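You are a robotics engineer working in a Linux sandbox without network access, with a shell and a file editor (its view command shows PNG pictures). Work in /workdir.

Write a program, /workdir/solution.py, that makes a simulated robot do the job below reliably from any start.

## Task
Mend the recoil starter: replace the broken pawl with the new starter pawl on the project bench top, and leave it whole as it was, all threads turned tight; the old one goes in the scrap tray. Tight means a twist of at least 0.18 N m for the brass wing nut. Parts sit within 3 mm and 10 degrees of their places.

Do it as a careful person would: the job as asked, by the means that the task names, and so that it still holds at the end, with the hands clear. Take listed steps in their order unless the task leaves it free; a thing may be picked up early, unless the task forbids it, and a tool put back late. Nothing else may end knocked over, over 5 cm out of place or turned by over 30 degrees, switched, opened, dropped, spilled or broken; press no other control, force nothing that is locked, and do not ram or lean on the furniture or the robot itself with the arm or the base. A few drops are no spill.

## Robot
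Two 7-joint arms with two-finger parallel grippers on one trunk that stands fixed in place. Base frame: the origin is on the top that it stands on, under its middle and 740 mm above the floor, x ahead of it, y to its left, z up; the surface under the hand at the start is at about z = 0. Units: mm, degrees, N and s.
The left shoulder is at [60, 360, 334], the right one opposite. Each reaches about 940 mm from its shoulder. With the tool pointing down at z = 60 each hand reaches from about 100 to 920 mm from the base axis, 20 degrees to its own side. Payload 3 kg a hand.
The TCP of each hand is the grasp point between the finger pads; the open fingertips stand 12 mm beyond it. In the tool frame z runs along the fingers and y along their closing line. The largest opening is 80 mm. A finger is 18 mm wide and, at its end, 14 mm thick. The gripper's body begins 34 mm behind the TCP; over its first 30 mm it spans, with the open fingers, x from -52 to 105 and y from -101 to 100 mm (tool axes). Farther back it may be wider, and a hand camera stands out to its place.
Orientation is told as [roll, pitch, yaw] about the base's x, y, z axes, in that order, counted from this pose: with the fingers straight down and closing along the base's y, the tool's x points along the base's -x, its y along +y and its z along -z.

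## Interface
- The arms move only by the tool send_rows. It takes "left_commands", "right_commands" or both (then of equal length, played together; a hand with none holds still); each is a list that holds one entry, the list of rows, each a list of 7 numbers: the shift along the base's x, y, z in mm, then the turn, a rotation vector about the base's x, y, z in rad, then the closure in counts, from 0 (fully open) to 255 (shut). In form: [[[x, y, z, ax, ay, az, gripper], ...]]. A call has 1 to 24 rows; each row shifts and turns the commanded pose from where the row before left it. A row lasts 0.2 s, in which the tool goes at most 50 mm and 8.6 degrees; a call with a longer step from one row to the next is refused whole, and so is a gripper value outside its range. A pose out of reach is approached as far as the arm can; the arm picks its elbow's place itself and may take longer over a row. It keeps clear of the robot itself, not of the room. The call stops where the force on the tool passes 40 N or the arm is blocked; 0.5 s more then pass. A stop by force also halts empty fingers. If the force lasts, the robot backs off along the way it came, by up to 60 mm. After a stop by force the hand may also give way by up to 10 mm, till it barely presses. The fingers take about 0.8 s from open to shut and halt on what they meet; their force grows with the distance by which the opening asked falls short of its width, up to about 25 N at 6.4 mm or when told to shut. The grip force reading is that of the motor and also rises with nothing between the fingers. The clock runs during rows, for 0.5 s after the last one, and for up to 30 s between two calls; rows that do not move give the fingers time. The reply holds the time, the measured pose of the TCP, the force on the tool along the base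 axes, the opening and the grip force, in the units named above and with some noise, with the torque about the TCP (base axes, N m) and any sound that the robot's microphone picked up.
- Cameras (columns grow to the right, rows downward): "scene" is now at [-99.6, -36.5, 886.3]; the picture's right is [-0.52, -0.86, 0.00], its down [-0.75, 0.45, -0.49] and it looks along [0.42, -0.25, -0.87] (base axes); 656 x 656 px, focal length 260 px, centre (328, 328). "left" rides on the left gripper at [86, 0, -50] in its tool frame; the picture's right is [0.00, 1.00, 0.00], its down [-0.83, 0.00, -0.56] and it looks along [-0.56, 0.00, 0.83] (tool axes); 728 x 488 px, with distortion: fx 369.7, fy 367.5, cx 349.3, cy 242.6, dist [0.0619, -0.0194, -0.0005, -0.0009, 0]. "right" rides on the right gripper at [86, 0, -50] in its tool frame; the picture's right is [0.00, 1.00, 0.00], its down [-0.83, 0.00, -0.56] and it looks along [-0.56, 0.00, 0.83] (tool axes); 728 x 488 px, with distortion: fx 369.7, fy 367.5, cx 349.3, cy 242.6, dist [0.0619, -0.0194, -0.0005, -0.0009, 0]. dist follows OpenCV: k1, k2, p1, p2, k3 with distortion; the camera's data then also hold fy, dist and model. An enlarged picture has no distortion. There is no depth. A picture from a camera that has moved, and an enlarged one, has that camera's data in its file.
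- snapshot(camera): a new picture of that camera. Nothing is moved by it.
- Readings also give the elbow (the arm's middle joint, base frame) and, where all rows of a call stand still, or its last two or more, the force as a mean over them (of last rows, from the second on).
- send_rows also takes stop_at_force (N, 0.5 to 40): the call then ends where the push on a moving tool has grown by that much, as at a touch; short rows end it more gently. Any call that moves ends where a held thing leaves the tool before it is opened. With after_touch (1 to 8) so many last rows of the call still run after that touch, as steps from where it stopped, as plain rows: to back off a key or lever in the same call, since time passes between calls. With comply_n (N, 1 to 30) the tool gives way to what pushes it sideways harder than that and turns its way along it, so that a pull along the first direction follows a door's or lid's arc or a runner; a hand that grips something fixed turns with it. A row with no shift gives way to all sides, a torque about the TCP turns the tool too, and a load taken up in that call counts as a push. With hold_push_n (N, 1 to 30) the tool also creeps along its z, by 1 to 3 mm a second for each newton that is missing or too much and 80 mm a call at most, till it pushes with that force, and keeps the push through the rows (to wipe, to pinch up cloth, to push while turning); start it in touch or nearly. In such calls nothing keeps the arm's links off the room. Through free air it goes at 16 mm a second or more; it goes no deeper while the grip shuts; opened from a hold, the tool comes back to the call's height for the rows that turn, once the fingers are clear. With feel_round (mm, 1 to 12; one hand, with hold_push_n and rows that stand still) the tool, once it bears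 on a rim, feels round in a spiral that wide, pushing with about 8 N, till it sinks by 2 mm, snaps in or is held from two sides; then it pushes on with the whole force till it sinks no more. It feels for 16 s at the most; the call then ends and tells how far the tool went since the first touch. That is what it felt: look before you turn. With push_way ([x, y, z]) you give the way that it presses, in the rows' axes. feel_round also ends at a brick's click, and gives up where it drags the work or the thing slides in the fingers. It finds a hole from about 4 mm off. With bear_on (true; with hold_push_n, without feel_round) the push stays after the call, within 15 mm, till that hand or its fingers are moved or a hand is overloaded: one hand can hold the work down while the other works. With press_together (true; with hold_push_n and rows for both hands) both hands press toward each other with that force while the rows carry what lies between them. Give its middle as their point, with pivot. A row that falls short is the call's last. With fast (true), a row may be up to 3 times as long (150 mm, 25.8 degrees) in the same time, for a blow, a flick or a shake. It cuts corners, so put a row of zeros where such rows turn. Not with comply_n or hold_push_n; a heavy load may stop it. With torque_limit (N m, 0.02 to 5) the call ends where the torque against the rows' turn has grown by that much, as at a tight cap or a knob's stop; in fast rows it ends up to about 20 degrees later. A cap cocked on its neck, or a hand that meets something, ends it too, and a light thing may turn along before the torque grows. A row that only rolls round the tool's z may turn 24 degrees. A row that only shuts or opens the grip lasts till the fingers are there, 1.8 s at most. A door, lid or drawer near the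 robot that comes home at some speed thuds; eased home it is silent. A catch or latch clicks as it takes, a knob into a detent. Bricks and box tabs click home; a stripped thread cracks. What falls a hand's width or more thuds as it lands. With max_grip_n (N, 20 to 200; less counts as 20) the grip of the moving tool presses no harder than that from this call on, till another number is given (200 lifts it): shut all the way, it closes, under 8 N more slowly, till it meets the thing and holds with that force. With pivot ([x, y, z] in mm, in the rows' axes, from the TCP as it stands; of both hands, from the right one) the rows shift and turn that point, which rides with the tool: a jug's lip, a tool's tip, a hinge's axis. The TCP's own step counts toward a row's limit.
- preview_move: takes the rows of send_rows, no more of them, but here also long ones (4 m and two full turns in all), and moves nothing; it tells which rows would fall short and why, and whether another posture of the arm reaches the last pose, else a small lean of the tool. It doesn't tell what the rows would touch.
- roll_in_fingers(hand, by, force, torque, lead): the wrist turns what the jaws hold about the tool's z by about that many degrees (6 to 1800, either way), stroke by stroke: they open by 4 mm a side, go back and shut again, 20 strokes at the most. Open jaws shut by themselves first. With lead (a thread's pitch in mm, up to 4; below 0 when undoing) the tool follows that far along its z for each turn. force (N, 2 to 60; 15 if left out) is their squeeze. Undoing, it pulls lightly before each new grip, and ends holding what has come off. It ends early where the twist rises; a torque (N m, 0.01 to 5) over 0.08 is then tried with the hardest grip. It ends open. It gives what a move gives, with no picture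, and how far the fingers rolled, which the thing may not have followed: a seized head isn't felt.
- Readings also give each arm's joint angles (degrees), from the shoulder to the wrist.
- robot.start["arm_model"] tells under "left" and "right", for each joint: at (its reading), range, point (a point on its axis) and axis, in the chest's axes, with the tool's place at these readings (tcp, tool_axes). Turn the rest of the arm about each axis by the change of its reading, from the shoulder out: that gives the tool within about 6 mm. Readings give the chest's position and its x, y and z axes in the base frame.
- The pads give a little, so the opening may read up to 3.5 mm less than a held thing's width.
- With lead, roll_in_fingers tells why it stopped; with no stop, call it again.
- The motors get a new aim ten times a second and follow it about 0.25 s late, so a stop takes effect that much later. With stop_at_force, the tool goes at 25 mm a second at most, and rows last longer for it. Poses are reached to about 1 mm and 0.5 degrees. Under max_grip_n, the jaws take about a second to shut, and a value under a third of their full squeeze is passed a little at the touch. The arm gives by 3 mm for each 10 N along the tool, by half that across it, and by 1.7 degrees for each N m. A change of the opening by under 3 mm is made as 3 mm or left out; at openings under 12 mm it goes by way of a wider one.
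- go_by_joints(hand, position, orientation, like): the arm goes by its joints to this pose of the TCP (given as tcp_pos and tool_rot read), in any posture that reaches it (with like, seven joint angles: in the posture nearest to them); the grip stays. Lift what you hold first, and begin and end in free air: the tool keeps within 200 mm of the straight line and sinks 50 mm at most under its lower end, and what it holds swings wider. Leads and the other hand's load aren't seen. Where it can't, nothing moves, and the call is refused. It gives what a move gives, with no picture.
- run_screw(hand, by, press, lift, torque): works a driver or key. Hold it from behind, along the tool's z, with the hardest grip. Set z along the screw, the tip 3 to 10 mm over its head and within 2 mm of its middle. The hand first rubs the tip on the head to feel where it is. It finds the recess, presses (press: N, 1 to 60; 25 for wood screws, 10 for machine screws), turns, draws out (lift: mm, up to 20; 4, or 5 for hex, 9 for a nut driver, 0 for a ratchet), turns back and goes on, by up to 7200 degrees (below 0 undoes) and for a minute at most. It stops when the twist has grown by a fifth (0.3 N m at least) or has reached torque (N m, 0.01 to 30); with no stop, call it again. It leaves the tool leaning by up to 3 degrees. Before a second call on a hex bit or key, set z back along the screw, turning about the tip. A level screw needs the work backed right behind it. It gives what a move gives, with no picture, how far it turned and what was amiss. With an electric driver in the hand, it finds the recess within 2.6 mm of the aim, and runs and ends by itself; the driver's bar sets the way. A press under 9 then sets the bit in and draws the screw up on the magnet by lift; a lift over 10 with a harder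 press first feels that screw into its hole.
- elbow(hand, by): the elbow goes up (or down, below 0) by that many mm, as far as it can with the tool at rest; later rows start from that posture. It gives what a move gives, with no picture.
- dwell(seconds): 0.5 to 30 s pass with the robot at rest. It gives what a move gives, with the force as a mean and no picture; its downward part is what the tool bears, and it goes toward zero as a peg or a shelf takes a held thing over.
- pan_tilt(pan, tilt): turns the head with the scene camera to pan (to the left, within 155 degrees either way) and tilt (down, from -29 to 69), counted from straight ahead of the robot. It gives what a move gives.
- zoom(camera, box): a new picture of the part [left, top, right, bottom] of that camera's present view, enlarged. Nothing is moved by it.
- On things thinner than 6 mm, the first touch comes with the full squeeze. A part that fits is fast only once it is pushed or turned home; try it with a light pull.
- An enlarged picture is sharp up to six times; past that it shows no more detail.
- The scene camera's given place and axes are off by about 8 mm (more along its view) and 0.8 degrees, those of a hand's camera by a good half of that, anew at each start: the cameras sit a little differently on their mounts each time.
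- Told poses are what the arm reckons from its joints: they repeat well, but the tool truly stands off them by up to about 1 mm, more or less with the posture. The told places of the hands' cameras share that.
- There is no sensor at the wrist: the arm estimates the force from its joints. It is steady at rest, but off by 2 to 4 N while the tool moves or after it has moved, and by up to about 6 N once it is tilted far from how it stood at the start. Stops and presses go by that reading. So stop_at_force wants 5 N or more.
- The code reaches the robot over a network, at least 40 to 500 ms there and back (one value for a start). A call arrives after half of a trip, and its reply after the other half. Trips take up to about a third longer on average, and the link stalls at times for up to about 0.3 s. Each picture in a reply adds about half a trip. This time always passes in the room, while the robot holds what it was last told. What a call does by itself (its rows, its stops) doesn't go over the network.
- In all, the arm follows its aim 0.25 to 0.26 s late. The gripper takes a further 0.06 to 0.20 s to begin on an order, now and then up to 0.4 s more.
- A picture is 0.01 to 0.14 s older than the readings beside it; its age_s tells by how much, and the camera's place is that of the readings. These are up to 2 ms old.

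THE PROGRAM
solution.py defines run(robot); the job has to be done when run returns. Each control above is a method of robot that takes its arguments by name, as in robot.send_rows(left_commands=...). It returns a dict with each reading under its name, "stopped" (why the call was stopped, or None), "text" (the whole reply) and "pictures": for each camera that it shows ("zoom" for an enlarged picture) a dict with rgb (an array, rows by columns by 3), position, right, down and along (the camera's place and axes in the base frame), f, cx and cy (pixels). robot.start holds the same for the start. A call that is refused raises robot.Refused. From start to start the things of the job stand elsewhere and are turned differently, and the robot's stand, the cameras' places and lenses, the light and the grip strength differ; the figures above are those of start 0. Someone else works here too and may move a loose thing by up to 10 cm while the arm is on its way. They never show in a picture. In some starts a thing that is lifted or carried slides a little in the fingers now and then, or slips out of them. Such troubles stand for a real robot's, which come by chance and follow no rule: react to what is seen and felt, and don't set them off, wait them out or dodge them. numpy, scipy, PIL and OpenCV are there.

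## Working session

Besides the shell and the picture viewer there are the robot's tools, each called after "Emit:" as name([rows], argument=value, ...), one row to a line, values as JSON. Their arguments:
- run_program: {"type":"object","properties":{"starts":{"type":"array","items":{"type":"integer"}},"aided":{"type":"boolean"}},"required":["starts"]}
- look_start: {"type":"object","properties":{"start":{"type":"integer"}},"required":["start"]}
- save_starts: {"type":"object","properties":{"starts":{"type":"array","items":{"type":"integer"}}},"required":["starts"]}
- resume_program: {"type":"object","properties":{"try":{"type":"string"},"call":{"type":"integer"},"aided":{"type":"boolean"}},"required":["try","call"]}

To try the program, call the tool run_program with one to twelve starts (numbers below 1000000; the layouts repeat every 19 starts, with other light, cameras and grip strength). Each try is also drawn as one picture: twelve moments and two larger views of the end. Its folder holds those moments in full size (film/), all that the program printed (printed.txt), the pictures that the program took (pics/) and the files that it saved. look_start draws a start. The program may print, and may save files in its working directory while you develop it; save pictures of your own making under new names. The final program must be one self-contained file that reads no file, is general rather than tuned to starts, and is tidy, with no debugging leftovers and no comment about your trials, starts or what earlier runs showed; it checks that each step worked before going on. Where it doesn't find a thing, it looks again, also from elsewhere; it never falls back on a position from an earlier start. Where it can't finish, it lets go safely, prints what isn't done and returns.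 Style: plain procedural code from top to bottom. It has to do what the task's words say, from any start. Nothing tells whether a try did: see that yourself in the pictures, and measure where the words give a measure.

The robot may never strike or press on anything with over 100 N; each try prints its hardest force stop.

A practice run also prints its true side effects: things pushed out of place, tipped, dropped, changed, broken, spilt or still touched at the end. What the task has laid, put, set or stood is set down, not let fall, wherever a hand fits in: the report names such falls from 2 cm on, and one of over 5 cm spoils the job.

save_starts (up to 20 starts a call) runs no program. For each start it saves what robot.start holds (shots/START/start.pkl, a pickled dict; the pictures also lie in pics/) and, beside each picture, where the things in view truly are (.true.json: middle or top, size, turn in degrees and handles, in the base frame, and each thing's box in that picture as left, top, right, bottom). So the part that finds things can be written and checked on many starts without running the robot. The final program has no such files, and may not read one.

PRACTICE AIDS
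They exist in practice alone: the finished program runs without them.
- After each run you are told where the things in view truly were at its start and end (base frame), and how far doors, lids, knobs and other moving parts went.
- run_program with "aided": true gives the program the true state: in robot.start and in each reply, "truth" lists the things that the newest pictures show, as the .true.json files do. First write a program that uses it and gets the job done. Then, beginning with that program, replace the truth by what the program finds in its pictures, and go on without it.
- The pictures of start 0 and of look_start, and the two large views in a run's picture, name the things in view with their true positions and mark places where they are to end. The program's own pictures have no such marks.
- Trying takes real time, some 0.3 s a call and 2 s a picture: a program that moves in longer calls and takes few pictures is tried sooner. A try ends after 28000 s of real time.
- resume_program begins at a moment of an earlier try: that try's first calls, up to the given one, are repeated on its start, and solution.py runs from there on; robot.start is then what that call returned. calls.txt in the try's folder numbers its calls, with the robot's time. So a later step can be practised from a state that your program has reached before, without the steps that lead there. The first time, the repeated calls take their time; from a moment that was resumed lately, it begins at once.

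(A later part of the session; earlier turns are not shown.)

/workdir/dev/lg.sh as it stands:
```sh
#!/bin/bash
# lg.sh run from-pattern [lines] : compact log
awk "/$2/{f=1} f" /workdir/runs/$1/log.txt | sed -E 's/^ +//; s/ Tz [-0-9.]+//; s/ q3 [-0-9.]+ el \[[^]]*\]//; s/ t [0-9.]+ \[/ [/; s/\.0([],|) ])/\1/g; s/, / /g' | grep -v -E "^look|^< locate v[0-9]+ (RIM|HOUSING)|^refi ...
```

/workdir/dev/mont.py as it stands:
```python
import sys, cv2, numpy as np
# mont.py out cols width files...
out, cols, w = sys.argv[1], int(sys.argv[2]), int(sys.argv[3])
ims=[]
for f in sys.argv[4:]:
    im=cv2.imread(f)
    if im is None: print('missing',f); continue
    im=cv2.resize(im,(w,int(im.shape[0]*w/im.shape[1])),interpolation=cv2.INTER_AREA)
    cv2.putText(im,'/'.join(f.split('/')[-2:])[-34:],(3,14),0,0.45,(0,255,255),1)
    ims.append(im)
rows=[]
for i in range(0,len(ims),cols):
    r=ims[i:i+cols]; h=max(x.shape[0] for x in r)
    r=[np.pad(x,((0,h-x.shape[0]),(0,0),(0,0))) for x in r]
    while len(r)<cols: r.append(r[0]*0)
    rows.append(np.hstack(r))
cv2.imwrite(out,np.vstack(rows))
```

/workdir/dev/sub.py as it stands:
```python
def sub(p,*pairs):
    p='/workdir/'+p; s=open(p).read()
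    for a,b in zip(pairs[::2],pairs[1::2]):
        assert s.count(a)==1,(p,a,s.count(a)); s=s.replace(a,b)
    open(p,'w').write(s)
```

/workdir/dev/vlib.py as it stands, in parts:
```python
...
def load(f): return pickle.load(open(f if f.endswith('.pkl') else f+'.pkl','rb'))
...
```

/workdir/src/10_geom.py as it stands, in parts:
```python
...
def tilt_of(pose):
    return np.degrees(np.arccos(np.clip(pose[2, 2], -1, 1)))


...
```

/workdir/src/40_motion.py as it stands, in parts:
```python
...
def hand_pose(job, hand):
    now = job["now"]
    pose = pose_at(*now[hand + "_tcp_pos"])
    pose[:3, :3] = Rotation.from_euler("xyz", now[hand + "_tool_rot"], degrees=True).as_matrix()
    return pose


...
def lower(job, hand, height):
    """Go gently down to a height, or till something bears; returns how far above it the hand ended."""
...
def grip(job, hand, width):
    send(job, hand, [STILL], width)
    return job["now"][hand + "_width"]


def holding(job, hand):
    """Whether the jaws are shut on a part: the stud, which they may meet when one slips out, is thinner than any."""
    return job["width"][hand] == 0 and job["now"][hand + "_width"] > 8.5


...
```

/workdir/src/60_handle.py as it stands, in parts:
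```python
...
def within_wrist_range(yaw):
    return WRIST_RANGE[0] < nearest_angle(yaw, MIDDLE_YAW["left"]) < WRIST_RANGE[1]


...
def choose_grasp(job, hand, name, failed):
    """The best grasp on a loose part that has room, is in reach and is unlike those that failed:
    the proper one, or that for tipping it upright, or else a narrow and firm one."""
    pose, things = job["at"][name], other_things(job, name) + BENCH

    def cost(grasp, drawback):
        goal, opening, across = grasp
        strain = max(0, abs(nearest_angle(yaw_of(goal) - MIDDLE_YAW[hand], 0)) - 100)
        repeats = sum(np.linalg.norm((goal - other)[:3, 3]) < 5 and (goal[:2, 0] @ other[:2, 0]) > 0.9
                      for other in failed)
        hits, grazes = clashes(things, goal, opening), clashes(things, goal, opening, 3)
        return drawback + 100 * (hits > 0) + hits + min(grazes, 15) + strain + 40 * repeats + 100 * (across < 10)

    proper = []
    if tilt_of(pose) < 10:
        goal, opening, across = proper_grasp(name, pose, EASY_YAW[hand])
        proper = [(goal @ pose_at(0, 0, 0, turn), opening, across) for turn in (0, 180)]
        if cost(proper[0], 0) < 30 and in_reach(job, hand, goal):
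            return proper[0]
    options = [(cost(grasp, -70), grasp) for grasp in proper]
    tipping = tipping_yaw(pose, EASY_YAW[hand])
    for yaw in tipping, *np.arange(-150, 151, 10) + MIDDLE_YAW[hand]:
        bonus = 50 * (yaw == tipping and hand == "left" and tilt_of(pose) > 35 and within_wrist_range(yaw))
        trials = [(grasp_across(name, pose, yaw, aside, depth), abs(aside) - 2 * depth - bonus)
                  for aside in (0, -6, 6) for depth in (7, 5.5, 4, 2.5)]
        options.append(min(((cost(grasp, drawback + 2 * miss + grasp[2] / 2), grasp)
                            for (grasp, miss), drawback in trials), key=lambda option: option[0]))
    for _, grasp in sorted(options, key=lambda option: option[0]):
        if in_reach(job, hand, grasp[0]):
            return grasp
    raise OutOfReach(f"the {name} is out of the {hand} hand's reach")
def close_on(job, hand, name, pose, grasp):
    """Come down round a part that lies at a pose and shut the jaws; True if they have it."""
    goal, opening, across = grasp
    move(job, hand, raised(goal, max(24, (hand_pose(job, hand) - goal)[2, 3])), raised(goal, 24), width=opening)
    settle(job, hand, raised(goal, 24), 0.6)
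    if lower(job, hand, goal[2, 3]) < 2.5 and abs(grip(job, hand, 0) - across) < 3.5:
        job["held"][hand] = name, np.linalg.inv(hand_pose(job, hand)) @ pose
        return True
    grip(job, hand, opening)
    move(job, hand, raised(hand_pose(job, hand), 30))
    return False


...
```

```bash
cd /workdir && R=runs/032_start9; python dev/mont.py pics/m1.png 3 500 $R/a0.png $R/a1.png $R/a2.png $R/a3.png $R/a4.png runs/031_start9/a.png
```

```text
(no output)
```

View /workdir/pics/m1.png

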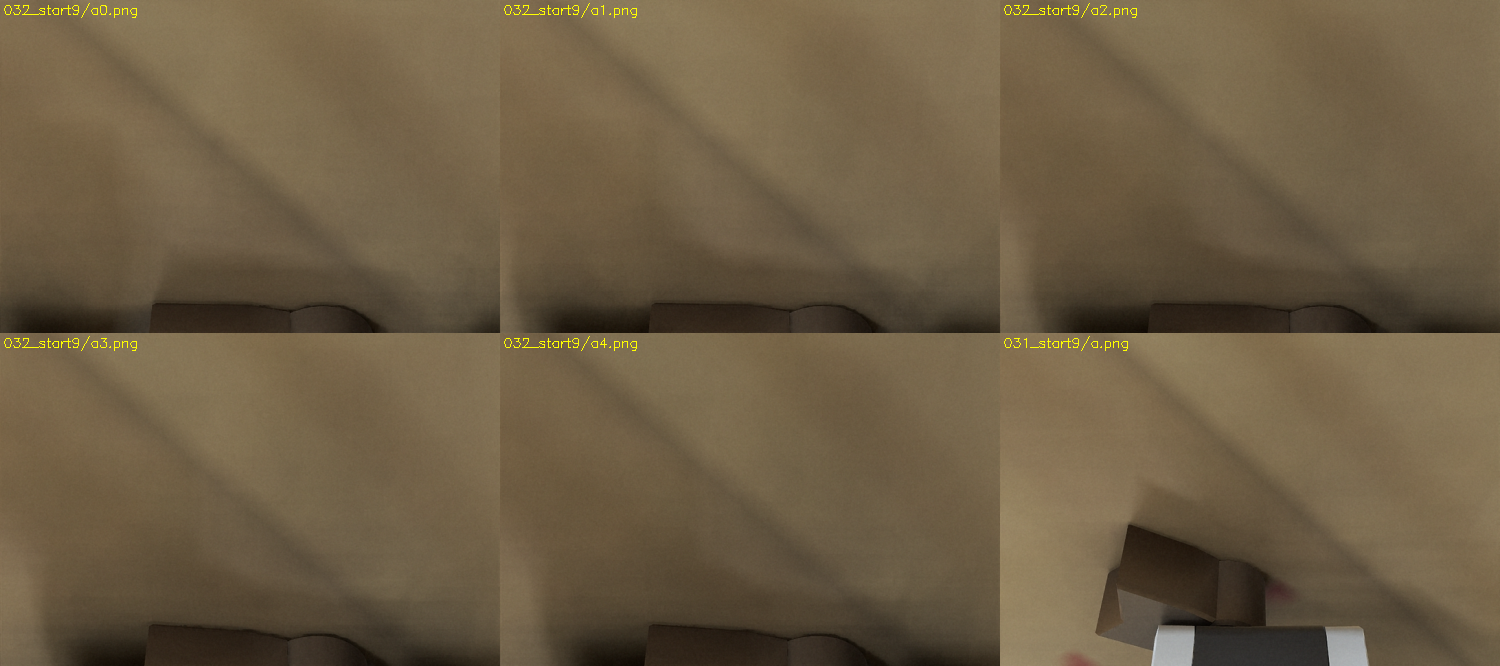

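```bash
cd /workdir && python - <<'E'
exec(open('dev/sub.py').read())
sub('src/60_handle.py','''    if lower(job, hand, goal[2, 3]) < 2.5 and abs(grip(job, hand, 0) - across) < 3.5:
        job["held"][hand] = name, np.linalg.inv(hand_pose(job, hand)) @ pose
        return True
''','''    if lower(job, hand, goal[2, 3]) < 2.5:
        grip(job, hand, max(across - 2, 1))
        if abs(grip(job, hand, 0) - across) < 3.5 and holding(job, hand):
            job["held"][hand] = name, np.linalg.inv(hand_pose(job, hand)) @ pose
            return True
''','''and shut the jaws; True if they have it."""''','''and shut the jaws, softly at first; True if they have it."""''',
'''    if tilt_of(pose) < 10:
        goal, opening, across = proper_grasp''','''    if tilt_of(pose) < 10 and name != "broken pawl":
        goal, opening, across = proper_grasp''',
'''    the proper one, or that for tipping it upright, or else a narrow and firm one."""''',
'''    the proper one for a part that is to be fitted, or that for tipping it upright, or else a narrow and firm one."""''',
'''hand == "left" and tilt_of(pose) > 35 and within_wrist_range(yaw))''','''name != "broken pawl" and tilt_of(pose) > 35 and within_wrist_range(yaw))''')
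E
awk 'length>120' src/*.py; dev/mk.sh dev/dbg.py dev/chaos.py
```

```text
(no output)
```

Emit:
run_program(starts=[1,3,0,6,10,12,14,16], aided=true)

```text
start 1: the program ran to its end; ended at 494 s after 256 calls; force stops 0; side effects: none; picture: runs/033_start1/film.png
truly, at the start (base frame, mm): recoil starter middle [368.0, -237.0, 44.0], turned -74.0 degrees; starter pawl middle [353.0, -187.0, 55.0], turned 106.0 degrees; guide plate middle [362.0, -216.0, 68.0], turned -74.0 degrees; starter pawl middle [168.0, -109.0, 18.0], turned -48.0 degrees; brass wing nut middle [362.0, -216.0, 83.0], turned -74.0 degrees; scrap tray inside top [507.0, -456.0, 4.0], turned -44.0 degrees; leaflet middle [663.0, -147.0, 133.0], turned -43.0 degrees; scrap tray middle [507.0, -456.0, 15.0], turned -44.0 degrees
truly, at the end (base frame, mm): recoil starter middle [368.0, -237.0, 44.0], turned -74.0 degrees; starter pawl middle [353.0, -186.0, 55.0], turned 106.0 degrees; guide plate middle [270.0, 35.0, 6.0], turned 124.0 degrees; starter pawl middle [370.0, -245.0, 55.0], turned -74.0 degrees; brass wing nut middle [269.0, -61.0, 9.0], turned -86.0 degrees; broken pawl middle [200.0, -3.0, 6.0], turned -99.0 degrees; scrap tray inside top [507.0, -456.0, 4.0], turned -44.0 degrees; parts board middle [164.0, -113.0, 6.0], turned -48.0 degrees; leaflet middle [663.0, -147.0, 133.0], turned -43.0 degrees
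Stopped, as the left arm's way is barred. Not done: close the starter, scrap the broken pawl.

start 3: the program ran to its end; ended at 1256 s after 591 calls; force stops 0; side effects: none; picture: runs/033_start3/film.png
truly, at the start (base frame, mm): recoil starter middle [295.0, -317.0, 44.0], turned -68.0 degrees; starter pawl middle [275.0, -268.0, 55.0], turned 112.0 degrees; guide plate middle [287.0, -297.0, 68.0], turned -68.0 degrees; starter pawl middle [146.0, -118.0, 18.0], turned -43.0 degrees; brass wing nut middle [287.0, -297.0, 83.0], turned -68.0 degrees; scrap tray inside top [516.0, -455.0, 4.0], turned -41.0 degrees; leaflet middle [694.0, -171.0, 133.0], turned -40.0 degrees; scrap tray middle [516.0, -455.0, 15.0], turned -41.0 degrees
truly, at the end (base frame, mm): recoil starter middle [293.0, -314.0, 44.0], turned -68.0 degrees; starter pawl middle [273.0, -265.0, 55.0], turned 113.0 degrees; guide plate middle [285.0, -294.0, 68.0], turned -70.0 degrees; brass wing nut middle [285.0, -293.0, 83.0], turned 119.0 degrees; broken pawl middle [513.0, -456.0, 9.0], turned 0.0 degrees; scrap tray inside top [516.0, -455.0, 4.0], turned -41.0 degrees; scrap tray middle [516.0, -455.0, 15.0], turned -41.0 degrees; leaflet middle [694.0, -171.0, 133.0], turned -40.0 degrees
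The wing nut is tight, at about 0.56 N m.
Done: the new pawl is in, the starter is closed and the broken pawl lies in the scrap tray.

start 0: the program ran to its end; ended at 1693 s after 701 calls; force stops 0; side effects: none; picture: runs/033_start0/film.png
truly, at the start (base frame, mm): recoil starter middle [277.0, -308.0, 44.0], turned -21.0 degrees; guide plate middle [257.0, -300.0, 68.0], turned -21.0 degrees; starter pawl middle [169.0, -102.0, 18.0], turned -44.0 degrees; scrap tray inside top [485.0, -452.0, 4.0], turned -55.0 degrees; leaflet middle [663.0, -190.0, 133.0], turned -57.0 degrees; scrap tray middle [485.0, -452.0, 15.0], turned -55.0 degrees
truly, at the end (base frame, mm): 
Stopped, as the new pawl won't go on. Not done: swap the pawl, close the starter, scrap the broken pawl.

start 6: the program ran to its end; ended at 1164 s after 540 calls; force stops 0; side effects: none; picture: runs/033_start6/film.png
truly, at the start (base frame, mm): recoil starter middle [386.0, -236.0, 44.0], turned -47.0 degrees; starter pawl middle [350.0, -197.0, 55.0], turned 133.0 degrees; guide plate middle [371.0, -220.0, 68.0], turned -47.0 degrees; starter pawl middle [183.0, -133.0, 18.0], turned -51.0 degrees; brass wing nut middle [371.0, -220.0, 83.0], turned -47.0 degrees; broken pawl middle [390.0, -245.0, 55.0], turned -47.0 degrees; scrap tray inside top [493.0, -468.0, 4.0], turned -60.0 degrees; leaflet middle [613.0, -133.0, 133.0], turned -50.0 degrees; scrap tray middle [493.0, -468.0, 15.0], turned -60.0 degrees
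truly, at the end (base frame, mm): recoil starter middle [388.0, -234.0, 44.0], turned -47.0 degrees; starter pawl middle [352.0, -196.0, 55.0], turned 133.0 degrees; guide plate middle [373.0, -219.0, 68.0], turned -148.0 degrees; brass wing nut middle [373.0, -218.0, 83.0], turned -41.0 degrees; broken pawl middle [492.0, -467.0, 10.0], turned -164.0 degrees; scrap tray inside top [493.0, -468.0, 4.0], turned -60.0 degrees; scrap tray middle [493.0, -468.0, 15.0], turned -60.0 degrees; leaflet middle [613.0, -133.0, 133.0], turned -50.0 degrees
The wing nut is tight, at about 0.44 N m.
Done: the new pawl is in, the starter is closed and the broken pawl lies in the scrap tray.

start 10: the program ran to its end; ended at 710 s after 260 calls; force stops 0; side effects: none; picture: runs/033_start10/film.png
truly, at the start (base frame, mm): recoil starter middle [279.0, -302.0, 44.0], turned -64.0 degrees; starter pawl middle [256.0, -254.0, 55.0], turned 116.0 degrees; guide plate middle [269.0, -282.0, 68.0], turned -64.0 degrees; starter pawl middle [165.0, -101.0, 18.0], turned -42.0 degrees; brass wing nut middle [269.0, -282.0, 83.0], turned -64.0 degrees; scrap tray inside top [501.0, -435.0, 4.0], turned -33.0 degrees; leaflet middle [652.0, -148.0, 133.0], turned -37.0 degrees; scrap tray middle [501.0, -435.0, 15.0], turned -33.0 degrees
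truly, at the end (base frame, mm): recoil starter middle [279.0, -302.0, 44.0], turned -64.0 degrees; starter pawl middle [256.0, -255.0, 55.0], turned 116.0 degrees; guide plate middle [250.0, -30.0, 6.0], turned -94.0 degrees; starter pawl middle [165.0, -101.0, 18.0], turned -42.0 degrees; brass wing nut middle [280.0, -106.0, 9.0], turned 0.0 degrees; scrap tray inside top [501.0, -435.0, 4.0], turned -33.0 degrees; parts board middle [161.0, -105.0, 6.0], turned -42.0 degrees
Stopped, as the broken pawl can't be found. Not done: swap the pawl, close the starter, scrap the broken pawl.

start 12: the program ran to its end; ended at 1241 s after 622 calls; force stops 0; side effects: none; picture: runs/033_start12/film.png
truly, at the start (base frame, mm): recoil starter middle [367.0, -232.0, 44.0], turned -48.0 degrees; starter pawl middle [332.0, -192.0, 55.0], turned 132.0 degrees; guide plate middle [353.0, -215.0, 68.0], turned -48.0 degrees; starter pawl middle [141.0, -123.0, 18.0], turned -61.0 degrees; brass wing nut middle [353.0, -215.0, 83.0], turned -48.0 degrees; broken pawl middle [370.0, -241.0, 55.0], turned -48.0 degrees; scrap tray inside top [496.0, -465.0, 4.0], turned -28.0 degrees; scrap tray middle [496.0, -465.0, 15.0], turned -28.0 degrees; leaflet middle [654.0, -137.0, 133.0], turned -38.0 degrees; parts board middle [136.0, -126.0, 6.0], turned -61.0 degrees
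truly, at the end (base frame, mm): recoil starter middle [366.0, -231.0, 44.0], turned -49.0 degrees; starter pawl middle [331.0, -191.0, 55.0], turned 131.0 degrees; guide plate middle [352.0, -215.0, 68.0], turned -146.0 degrees; brass wing nut middle [352.0, -214.0, 83.0], turned 135.0 degrees; broken pawl middle [495.0, -464.0, 10.0], turned -90.0 degrees; scrap tray inside top [496.0, -465.0, 4.0], turned -28.0 degrees; scrap tray middle [496.0, -465.0, 15.0], turned -28.0 degrees; leaflet middle [654.0, -137.0, 133.0], turned -38.0 degrees
The wing nut is tight, at about 0.46 N m.
Done: the new pawl is in, the starter is closed and the broken pawl lies in the scrap tray.

start 14: the program ran to its end; ended at 1022 s after 517 calls; force stops 0; side effects: none; picture: runs/033_start14/film.png
truly, at the start (base frame, mm): recoil starter middle [328.0, -277.0, 44.0], turned -2.0 degrees; starter pawl middle [275.0, -275.0, 55.0], turned 178.0 degrees; guide plate middle [306.0, -276.0, 68.0], turned -2.0 degrees; starter pawl middle [174.0, -99.0, 18.0], turned -42.0 degrees; brass wing nut middle [306.0, -276.0, 83.0], turned -2.0 degrees; broken pawl middle [337.0, -281.0, 55.0], turned -2.0 degrees; scrap tray inside top [500.0, -437.0, 4.0], turned -41.0 degrees; leaflet middle [641.0, -154.0, 133.0], turned -31.0 degrees; scrap tray middle [500.0, -437.0, 15.0], turned -41.0 degrees
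truly, at the end (base frame, mm): recoil starter middle [328.0, -276.0, 44.0], turned -3.0 degrees; starter pawl middle [275.0, -273.0, 55.0], turned 177.0 degrees; guide plate middle [306.0, -275.0, 68.0], turned -11.0 degrees; brass wing nut middle [306.0, -274.0, 83.0], turned 0.0 degrees; broken pawl middle [502.0, -438.0, 10.0], turned -90.0 degrees; scrap tray inside top [500.0, -437.0, 4.0], turned -41.0 degrees; scrap tray middle [500.0, -437.0, 15.0], turned -41.0 degrees; leaflet middle [641.0, -154.0, 133.0], turned -31.0 degrees
The wing nut is tight, at about 0.54 N m.
Done: the new pawl is in, the starter is closed and the broken pawl lies in the scrap tray.

start 16: the program ran to its end; ended at 1151 s after 585 calls; force stops 0; side effects: none; picture: runs/033_start16/film.png
truly, at the start (base frame, mm): recoil starter middle [442.0, -257.0, 44.0], turned -36.0 degrees; starter pawl middle [399.0, -226.0, 55.0], turned 144.0 degrees; guide plate middle [424.0, -244.0, 68.0], turned -36.0 degrees; starter pawl middle [195.0, -161.0, 18.0], turned -35.0 degrees; broken pawl middle [447.0, -265.0, 55.0], turned -36.0 degrees; scrap tray inside top [560.0, -486.0, 4.0], turned -30.0 degrees; leaflet middle [683.0, -167.0, 133.0], turned -49.0 degrees; scrap tray middle [560.0, -486.0, 15.0], turned -30.0 degrees
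truly, at the end (base frame, mm): recoil starter middle [442.0, -256.0, 44.0], turned -36.0 degrees; starter pawl middle [399.0, -225.0, 55.0], turned 144.0 degrees; guide plate middle [424.0, -243.0, 68.0], turned -144.0 degrees; brass wing nut middle [424.0, -243.0, 83.0], turned 144.0 degrees; broken pawl middle [307.0, -208.0, 5.0], turned 63.0 degrees; scrap tray inside top [560.0, -486.0, 4.0], turned -30.0 degrees; parts board middle [190.0, -165.0, 6.0], turned -34.0 degrees; leaflet middle [683.0, -167.0, 133.0], turned -49.0 degrees; scrap tray middle [560.0, -486.0, 15.0], turned -30.0 degrees
The wing nut is tight, at about 0.78 N m.
Stopped, as the right arm's way is barred. Not done: scrap the broken pawl.
```

```bash
cd /workdir; cat > dev/ch.sh <<'E'
#!/bin/bash
for f in /workdir/runs/$1_start*/log.txt; do echo "$(basename $(dirname $f)): $(grep -h CHAOS $f | sed -E "s/ *CHAOS //; s/[(),']//g; s/False/F/g; s/True/T/g" | tr '\n' ';')"; done
E
chmod +x dev/ch.sh; dev/ch.sh 033; C='s/^ +//; s/ Tz [-0-9.]+//; s/ t [0-9.]+ \[/ [/; s/\.0([],|) ])/\1/g; s/, / /g; s/ F \[[^]]*\]//'; tail -32 runs/033_start1/log.txt | sed -E "$C" | cut -c1-230 | head -24; echo; tail -22 runs/033_start16/log.txt | sed -E "$C" | cut -c1-260 | head -14
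```

```text
033_start0: wing nut F F r 87;guide plate F F r 121;broken pawl F F r 166;new pawl T F r 129;
033_start1: guide plate F F r 121;new pawl T F r 84;
033_start10: wing nut F F r 92;guide plate F F r 130;broken pawl F F r 93;
033_start12: wing nut F F r 158;broken pawl F F r 133;guide plate T F r 32;wing nut T F r 167;
033_start14: wing nut F F r 69;wing nut T F r 136;broken pawl F T r 138;
033_start16: wing nut F F r 164;guide plate F F r 104;guide plate T F r 40;broken pawl F T r 151;
033_start3: wing nut F F r 20;broken pawl F F r 60;new pawl T F r 133;
033_start6: wing nut F F r 94;guide plate F F r 132;new pawl T F r 81;wing nut T F r 77;
send#242 l 2 [268.8 32.2 117] [0.1 -6.3 -72.5] w 56.8 q3 127.7 el [98.9 173.1 598.9] !! left hand out of reach approached as far as the arm can: row 1 (row 1: joint 6 7 at its end (1 is at the shoulder); short by 18 mm and 1 degre
TRUTH guide plate [269 32 107] 131 162
> set_elbow left
> go_by_joints left [268.80 32.20 117.00] [0.10 -6.30 -72.50] [44.85 -25.00 1.05 133.40 -34.58 -32.40]
< go_by_joints  = False 
send#244 l 5 [271 32.4 112.7] [0.2 -5.1 -75.9] w 56.8 q3 132 el [107 170.9 595.8] !! left hand out of reach approached as far as the arm can: row 2 (row 2: joint 6 7 at its end (1 is at the shoulder); short by 4 mm and 4 degrees)
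TRUTH guide plate [271 32 103] 128 161
send#245 l 2 [270.7 33.7 116.9] [0.2 -5.1 -75.9] w 56.8 q3 131.1 el [105 173.1 597.8] !! left hand out of reach approached as far as the arm can: row 1 (row 1: joint 6 7 at its end (1 is at the shoulder); short by 18 mm and 0 degr
TRUTH guide plate [271 33 107] 128 161
> set_elbow left
> go_by_joints left [270.70 33.70 116.90] [0.20 -5.10 -75.90] [44.64 -24.90 1.66 131.80 -36.25 -32.90]
< go_by_joints  = False 
send#247 l 5 [273.2 33.9 113.7] [0.4 -4.7 -78.4] w 56.8 q3 133.8 el [111.2 172.1 595.9] !! left hand out of reach approached as far as the arm can: row 2 (row 2: joint 6 7 at its end (1 is at the shoulder); short by 3 mm and 3 deg
TRUTH guide plate [273 34 104] 125 161
send#248 l 2 [272.1 34.2 117.2] [0.5 -4.7 -78.4] w 56.8 q3 133 el [108 173.9 598.1] !! left hand out of reach approached as far as the arm can: row 1 (row 1: joint 6 7 at its end (1 is at the shoulder); short by 17 mm and 0 degree
TRUTH guide plate [272 34 108] 125 161
> set_elbow left
> go_by_joints left [272.10 34.20 117.20] [0.50 -4.70 -78.40] [44.59 -24.60 2.11 131.10 -37.29 -32.90]
< go_by_joints  = False 
> stand_back 
send#250 l 80 [272.1 33.3 107.5] [0.2 -5.1 -78.4] w 56.8 q3 131.3 el [106.9 166 593.1] !! the left forearm leant on something up to 11 N / stopped in row 10 (left hand): the arm was blocked; the commanded pose is now the measured 
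TRUTH guide plate [272 33 98] 125 161
send#251 l 72 [270.6 33 96] [0.2 -5 -78.7] w 56.8 q3 131.6 el [107.8 158.9 587] !! the left forearm leant on something up to 31 N / stopped in row 10 (left hand): the arm was blocked; the commanded pose is now the measured one
TRUTH guide plate [271 33 86] 125 161

> set_elbow right
send#571 r 17 [313.8 -226.1 100.5] [0 0.1 0.1] w 9.6 q3 98 el [-152 -118 277.9] !! right hand out of reach approached as far as the arm can: row 2 (row 2: the arm would meet the robot's body; short by 30 mm and 0 degrees)
send#572 r 3 [313.8 -226.1 100.5] [0 0.1 0.1] w 9.6 q3 98 el [-152 -118 277.9] !! right hand out of reach approached as far as the arm can: row 1 (row 1: the arm would meet the robot's body; short by 17 mm and 0 degrees)
> set_elbow right
send#573 r 17 [313.8 -226.1 100.5] [0 0.1 0.1] w 9.6 q3 98 el [-152 -118 277.9] !! right hand out of reach approached as far as the arm can: row 2 (row 2: the arm would meet the robot's body; short by 30 mm and 0 degrees)
send#574 r 3 [313.8 -226.1 100.5] [0 0.1 0.1] w 9.6 q3 98 el [-152 -118 277.9] !! right hand out of reach approached as far as the arm can: row 1 (row 1: the arm would meet the robot's body; short by 17 mm and 0 degrees)
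> set_elbow right
send#575 r 17 [313.8 -226.1 100.5] [0 0.1 0.1] w 9.6 q3 98 el [-152 -118 277.9] !! right hand out of reach approached as far as the arm can: row 2 (row 2: the arm would meet the robot's body; short by 30 mm and 0 degrees)
send#576 r 3 [313.8 -226.1 100.5] [0 0.1 0.1] w 9.6 q3 98 el [-152 -118 277.9] !! right hand out of reach approached as far as the arm can: row 1 (row 1: the arm would meet the robot's body; short by 17 mm and 0 degrees)
> set_elbow right
> stand_back 
send#577 l 1 [230 180 499.6] [0.1 0.1 -45.1] w 61.4 q3 -1.5 el [-77 523 582.2] 
send#578 l 2 [230 180 499.6] [0.1 0.1 -45.1] w 61.4 q3 -1.5 el [-77 523 582.2] 
send#581 r 67 [314.3 -226 33.2] [0 0.1 0.1] w 9.6 q3 112 el [-150.1 -115.2 283.2] !! stopped in row 6 (right hand): the force on the tool changed by as much as was asked; the commanded pose now lies on the row's line as far along as the tool got
```

```bash
cd /workdir && C='s/^ +//; s/ Tz [-0-9.]+//; s/ t [0-9.]+ \[/ [/; s/\.0([],|) ])/\1/g; s/, / /g; s/ F \[[^]]*\]//'; grep -E "send#2[23][0-9] |go_by|set_down|choose" runs/033_start1/log.txt | sed -E "$C" | tail -22 | cut -c1-190; echo; awk '/CHAOS \(.broken pawl., False, True/{f=1} f' runs/033_start16/log.txt | grep -E "send#|choose|TRUTH b" | sed -E "$C" | head -24 | cut -c1-200
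```

```text
send#226 l 15 [277.5 22.2 54.4] [0.2 -23.8 -17.6] w 68.5 q3 -61.2 el [16 146 576] 
send#227 l 4 [277.5 22.4 135] [0.3 -23.7 -17.6] w 68.5 q3 -101.2 el [34 261.9 644.1] 
> go_by_joints left [277.50 22.40 135.00] [0.30 -23.70 -17.60] [65.33 14.00 -8.83 162.90 -117.09 2.50]
< go_by_joints  = True 
send#229 l 6 [277.3 22.3 54] [0 -24 -17.5] w 68.5 q3 119.4 el [14 145 576] 
< choose_grasp left guide plate [] = [(277.8 23.4 13.9|-19.1 t24) 68.66 57.66] 
send#232 l 3 [277.4 23.5 37.4] [0 -24 -18.7] w 68.5 q3 122.8 el [11.8 125 555.9] 
send#233 l 19 [277.4 23.3 15.2] [0 -24 -18.7] w 68.5 q3 126.7 el [9 104.2 531] 
send#234 l 1 [277.3 23.3 15.2] [0 -24 -18.7] w 57 q3 126.7 el [9 104.2 531] 
send#235 l 1 [277.3 23.3 15.2] [0 -24 -18.7] w 56.8 q3 126.7 el [9 104.2 531] 
send#236 l 21 [277.7 23.4 34.9] [0 -24 -18.7] w 56.8 q3 123.4 el [11.9 123.2 554] 
> set_down left (280 30 33|-85 t62)
send#238 l 13 [263.4 28.7 86.6] [-0.4 -7 -66] w 56.8 q3 125.1 el [91.1 149.9 582] !! left hand out of reach approached as far as the arm can: row 10 (row 10: joint 6 7 at its end (1 is at th
send#239 l 3 [263.1 29 114.1] [-0.5 -7.1 -66] w 56.8 q3 122 el [84.9 166.1 596.1] !! left hand out of reach approached as far as the arm can: row 2 (row 2: joint 6 7 at its end (1 is at the 
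> go_by_joints left [263.10 29.00 114.10] [-0.50 -7.10 -66.00] [45.82 -27.00 -0.12 135.50 -31.20 -32.90]
< go_by_joints  = False 
> go_by_joints left [268.80 32.20 117.00] [0.10 -6.30 -72.50] [44.85 -25.00 1.05 133.40 -34.58 -32.40]
< go_by_joints  = False 
> go_by_joints left [270.70 33.70 116.90] [0.20 -5.10 -75.90] [44.64 -24.90 1.66 131.80 -36.25 -32.90]
< go_by_joints  = False 
> go_by_joints left [272.10 34.20 117.20] [0.50 -4.70 -78.40] [44.59 -24.60 2.11 131.10 -37.29 -32.90]
< go_by_joints  = False 

send#548 r 2 [289.9 -200 88.3] [0.1 0.1 0.2] w 19.8 q3 73.3 el [38.2 -266 646.1] 
TRUTH broken pawl [272 -166 6] -89 0
send#549 r 1 [289.9 -200 88.3] [0.1 0.1 0.2] w 0 q3 73.3 el [38.2 -266 646.1] 
send#550 r 1 [289.9 -199.9 88.2] [0.1 0.1 0.2] w 36 q3 73.3 el [38.2 -266 646.1] 
send#551 r 3 [289.8 -199.5 124] [0.1 0.1 0.2] w 36 q3 63.1 el [-46.9 -265 628] 
send#553 r 10 [279.9 -214.1 189.5] [-0.2 -0.2 44.7] w 80 q3 62.2 el [-185 -228.9 504.9] 
send#557 r 20 [288.6 -179.5 189.6] [0.1 0.1 -74.5] w 80 q3 72.9 el [-190.2 -169.1 423] 
< choose_grasp right broken pawl [] = [(279.4 -165.9 14.1|0 t0) 21.80 10.80] 
send#561 r 14 [279.3 -166.5 54.1] [0 0.1 -0.4] w 21.4 q3 104.4 el [-158.1 -138.8 435.1] 
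< choose_grasp right broken pawl [] = [(277 -166.1 14.2|0 t0) 21.81 10.81] 
send#564 r 3 [276.8 -165.8 38] [0 0.1 0.1] w 21.4 q3 108.2 el [-159.9 -134.2 417.9] 
send#565 r 19 [276.9 -165.4 13.2] [-0.1 0.1 0.1] w 21.4 q3 113.6 el [-161.9 -126.7 389.1] 
send#566 r 1 [276.9 -165.4 13.2] [-0.1 0.1 0.1] w 9.9 q3 113.6 el [-161.9 -126.7 389.1] 
send#567 r 1 [276.9 -165.4 13.2] [-0.1 0.1 0.1] w 9.6 q3 113.6 el [-161.9 -126.7 389.1] 
send#568 r 15 [277 -165.9 27.2] [0 0.1 0.1] w 9.6 q3 110.6 el [-167 -133.2 392.9] 
TRUTH broken pawl [272 -166 19] -90 0
send#569 r 24 [313.8 -226.2 100.6] [-0.1 0.1 0.1] w 9.6 q3 97.9 el [-151 -118 277.9] !! right hand out of reach approached as far as the arm can: row 8 (row 8: the arm would meet the robot's body; sho
TRUTH broken pawl [309 -226 93] -90 0
send#570 r 3 [313.8 -226.1 100.5] [0 0.1 0.1] w 9.6 q3 98 el [-152 -118 277.9] !! right hand out of reach approached as far as the arm can: row 1 (row 1: the arm would meet the robot's body; short by 
send#571 r 17 [313.8 -226.1 100.5] [0 0.1 0.1] w 9.6 q3 98 el [-152 -118 277.9] !! right hand out of reach approached as far as the arm can: row 2 (row 2: the arm would meet the robot's body; short by
send#572 r 3 [313.8 -226.1 100.5] [0 0.1 0.1] w 9.6 q3 98 el [-152 -118 277.9] !! right hand out of reach approached as far as the arm can: row 1 (row 1: the arm would meet the robot's body; short by 
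send#573 r 17 [313.8 -226.1 100.5] [0 0.1 0.1] w 9.6 q3 98 el [-152 -118 277.9] !! right hand out of reach approached as far as the arm can: row 2 (row 2: the arm would meet the robot's body; short by
send#574 r 3 [313.8 -226.1 100.5] [0 0.1 0.1] w 9.6 q3 98 el [-152 -118 277.9] !! right hand out of reach approached as far as the arm can: row 1 (row 1: the arm would meet the robot's body; short by 
send#575 r 17 [313.8 -226.1 100.5] [0 0.1 0.1] w 9.6 q3 98 el [-152 -118 277.9] !! right hand out of reach approached as far as the arm can: row 2 (row 2: the arm would meet the robot's body; short by
```

```bash
cd /workdir && python - <<'E'
exec(open('dev/vlib.py').read())
import json
L={}
for f in glob.glob('shots/*/pics/*scene.true.json')+glob.glob('shots/*/*scene.true.json'):
    d=json.load(open(f)); d=d if isinstance(d,list) else d.get('things',d)
    for t in d:
        if t.get('name')=='leaflet': L[f.split('/')[1]]=t
print(len(L), list(L.values())[0])
E
```

```text
19 {'name': 'leaflet', 'centre': [694.0, -171.0, 133.0], 'size': [420.0, 193.0, 265.0], 'yaw': -40.0, 'tilt': 0, 'foot_top_z': [0.0, 265.0], 'box': [189, 236, 278, 364]}
```

```bash
cd /workdir && dev/lg.sh 033_start0 "CHAOS .'new pawl" 3000 140 | grep -v -E "in_reach|^send|^< lower l|^< locate|match_part|^> (lift|close|set_aside|let_go)|^< (lift|close|held)" | head -50; echo; dev/lg.sh 033_start10 "CHAOS .'broken pawl" 3000 140 | grep -v -E "in_reach|^send|^< lower l|^< locate" | awk '!/match_part/ || $0 ~ /= \[0\.[4-9]/' | head -24
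```

```text
CHAOS ('new pawl' True False) r 129
< lower_onto  = False 
> seek left new pawl
< match_both ['v72' 'v74'] new pawl = [0.91 (300.8 -144.7 6.4|105.3 t89.7)]
< seek  = None (300.8 -144.7 6.4|105.3 t89.7)
> pick_up left new pawl
< choose_grasp left new pawl [] = [(296.1 -147.6 13|-70 t0) 22.88 11.88] 
< see_part  = True (301.1 -144.3 6.3|105.8 t89.7)
< choose_grasp left new pawl [] = [(296.4 -147.3 14.4|-70 t0) 23.01 12.01] 
< match_held v76 new pawl (300.4 -144.3 20.3|105.8 t89.7) = [0.89 (301.2 -143.8 20.2|150.7 t90.7)] 
< see_held  = True (-1.5 5.8 -7.7|-127.2 t90.8)
> set_right 
> set_down left (280 60 13.3|168.5 t0)
> seek left new pawl
> set_elbow left
> go_by_joints left [272.70 71.20 209.10] [0.00 -0.20 -65.00] [57.30 -25.50 -0.30 161.00 50.80 42.10]
< go_by_joints  = True 
< match_both ['v78' 'v80'] new pawl = [0.78 (279.8 54.5 4.8|174.2 t89.9)]
< seek  = None (279.8 54.5 4.8|174.2 t89.9)
< set_down  = True 
> pick_up left new pawl
< choose_grasp left new pawl [] = [(280.2 60 14.2|-10 t0) 22.40 11.40] 
< see_part  = True (280.2 54.5 5|174.3 t89.9)
< choose_grasp left new pawl [] = [(280.5 60.1 14.4|170 t0) 22.38 11.38] 
< match_held v82 new pawl (280.3 54.4 19.3|174.3 t89.9) = [0.94 (281.1 53.7 20.3|45.3 t91)] 
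< see_held  = True (-1.4 6 -7.5|-123.4 t91.2)
> set_right 
> set_down left (280 60 13.3|168.2 t0)
> seek left new pawl
> set_elbow left
> go_by_joints left [270.40 72.90 210.80] [-0.10 -0.30 -65.20] [57.76 -27.70 -0.26 161.10 58.11 43.60]
< go_by_joints  = True 
< match_both ['v84' 'v86'] new pawl = [0.81 (279.2 54.3 5.4|148.3 t90.2)]
< seek  = None (279.2 54.3 5.4|148.3 t90.2)
< set_down  = True 
> pick_up left new pawl
< choose_grasp left new pawl [] = [(279.6 59.8 13.2|-10 t0) 22.45 11.45] 
< see_part  = True (278.7 54.8 5.4|148.3 t90.2)
< choose_grasp left new pawl [] = [(279.1 60.3 13.3|-10 t0) 22.44 11.44] 
< match_held v88 new pawl (278.2 54.9 18.1|148.3 t90.2) = [0.76 (278.8 54.5 18.6|-129.5 t89.6)] 
< see_held  = True (0.3 -5.3 -7.5|-110 t89.4)
> set_right 
> set_down left (280 60 13|-20 t0)
> seek left new pawl
< match_both ['v90' 'v92'] new pawl = [0.81 (278.7 54.4 4.9|126 t90.3)]
< seek  = None (278.7 54.4 4.9|126 t90.3)
< set_down  = True 
> pick_up left new pawl
< choose_grasp left new pawl [] = [(279.9 59.8 14.2|160 t0) 22.17 11.17] 
< see_part  = True (278.5 54.3 5.2|125.9 t90.3)

CHAOS ('broken pawl' False False) r 93
TRUTH broken pawl [253 -215 53] -77 40
> let_go left
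> seek left broken pawl
< match_part v62 broken pawl (212.8 -246.3 5.8|139.2 t2.6) 14 = [0.41 (201.6 -237.4 60|-21.5 t180)]
< match_part v65 broken pawl (294 -355.4 60.7|-148.2 t84.2) 14 = [0.44 (307.3 -354.1 57.1|119.2 t99.5)]
< match_part v68 broken pawl (309.5 -340.2 54.3|28.8 t2.6) 14 = [0.60 (307.5 -359.1 55.4|14.1 t96.1)]
< match_both ['v65' 'v68'] broken pawl = [0.42 (318.6 -355.8 54.4|-153.4 t86.3)]
< match_part v69 broken pawl (439.7 -91.8 5.8|-67.9 t8.1) 14 = [0.40 (437.6 -92.6 22.1|112.8 t170.7)]
< match_part v72 broken pawl (307.5 -359.1 55.4|14.1 t96.1) 14 = [0.49 (313.8 -360.2 54.5|-147.6 t90)]
< match_both ['v68' 'v72'] broken pawl = [0.54 (318.7 -355.4 55.1|152 t87.5)]
< match_part v73 broken pawl (255.7 -213.3 55.5|-65.6 t4.1) 14 = [0.43 (261.8 -212.3 31|98.7 t180)]
< match_part v74 broken pawl (316.8 -352.2 54.8|116.4 t1.8) 14 = [0.72 (303.3 -364.9 54.5|-152.4 t90)]
< match_both ['v68' 'v74'] broken pawl = [0.53 (318.7 -355.4 55.1|149.9 t87.6)]
< match_part v76 broken pawl (466.7 -360.8 13.1|-27.7 t91.5) 14 = [0.54 (471.3 -362.2 7.5|-29.3 t90)]
< match_both ['v74' 'v80'] broken pawl = [0.44 (303.2 -365.2 55.3|39 t95.9)]
< match_both ['v76' 'v81'] broken pawl = [0.34 (484 -356.7 6.2|140.1 t90.2)]
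< match_part v86 broken pawl (303.3 -364.9 54.5|-152.4 t90) 14 = [0.43 (311.2 -355.6 54.5|26.4 t90)]
< match_both ['v74' 'v86'] broken pawl = [0.44 (313.5 -360.4 54.4|-100.7 t86.1)]
< match_both ['v76' 'v87'] broken pawl = [0.29 (457.9 -342.1 34.1|149.1 t90.1)]
< match_both ['v74' 'v90'] broken pawl = [0.33 (303.7 -365.4 54.8|32.6 t94.1)]
< match_both ['v76' 'v91'] broken pawl = [0.27 (471.2 -362.2 7.5|-29.3 t89.9)]
> stand_back 
```

```bash
cd /workdir && R=runs/033_start10; grep -E "match_part" $R/log.txt | grep -E "pawl \(2[4-6][0-9.]+ -2[0-3]" | sed 's/^ *//' | cut -c1-120; grep -E "^ *look" $R/log.txt | tail -48 | awk '{k=$4 $5 $6; if (k!=p) printf "%s ", $2; p=k}'; python dev/mont.py pics/m1.png 3 500 $R/v056.png $R/v064.png $R/v071.png $R/v073.png
```

```text
< match_part v51 broken pawl (266.7 -219.8 6.0|-85.7 t8.2) 14 = [0.23 (268.9 -193.1 60.0|81.8 t180.0)]
< match_part v56 broken pawl (256.0 -212.9 6.2|92.5 t1.0) 14 = [0.38 (263.1 -212.3 31.0|-87.7 t180.0)]
< match_part v61 broken pawl (257.8 -214.2 5.8|-74.1 t3.2) 14 = [0.22 (239.2 -202.1 60.0|97.1 t180.0)]
< match_part v73 broken pawl (255.7 -213.3 55.5|-65.6 t4.1) 14 = [0.43 (261.8 -212.3 31.0|98.7 t180.0)]
v46 v48 v49 v54 v59 v66 v71 v79 v85 v89 
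```

```bash
cd /workdir && R=runs/033_start10; python dev/mont.py pics/m1.png 3 500 $R/v049.png $R/v051.png $R/v056.png $R/v061.png $R/v073.png $R/v074.png
```

```text
(no output)
```

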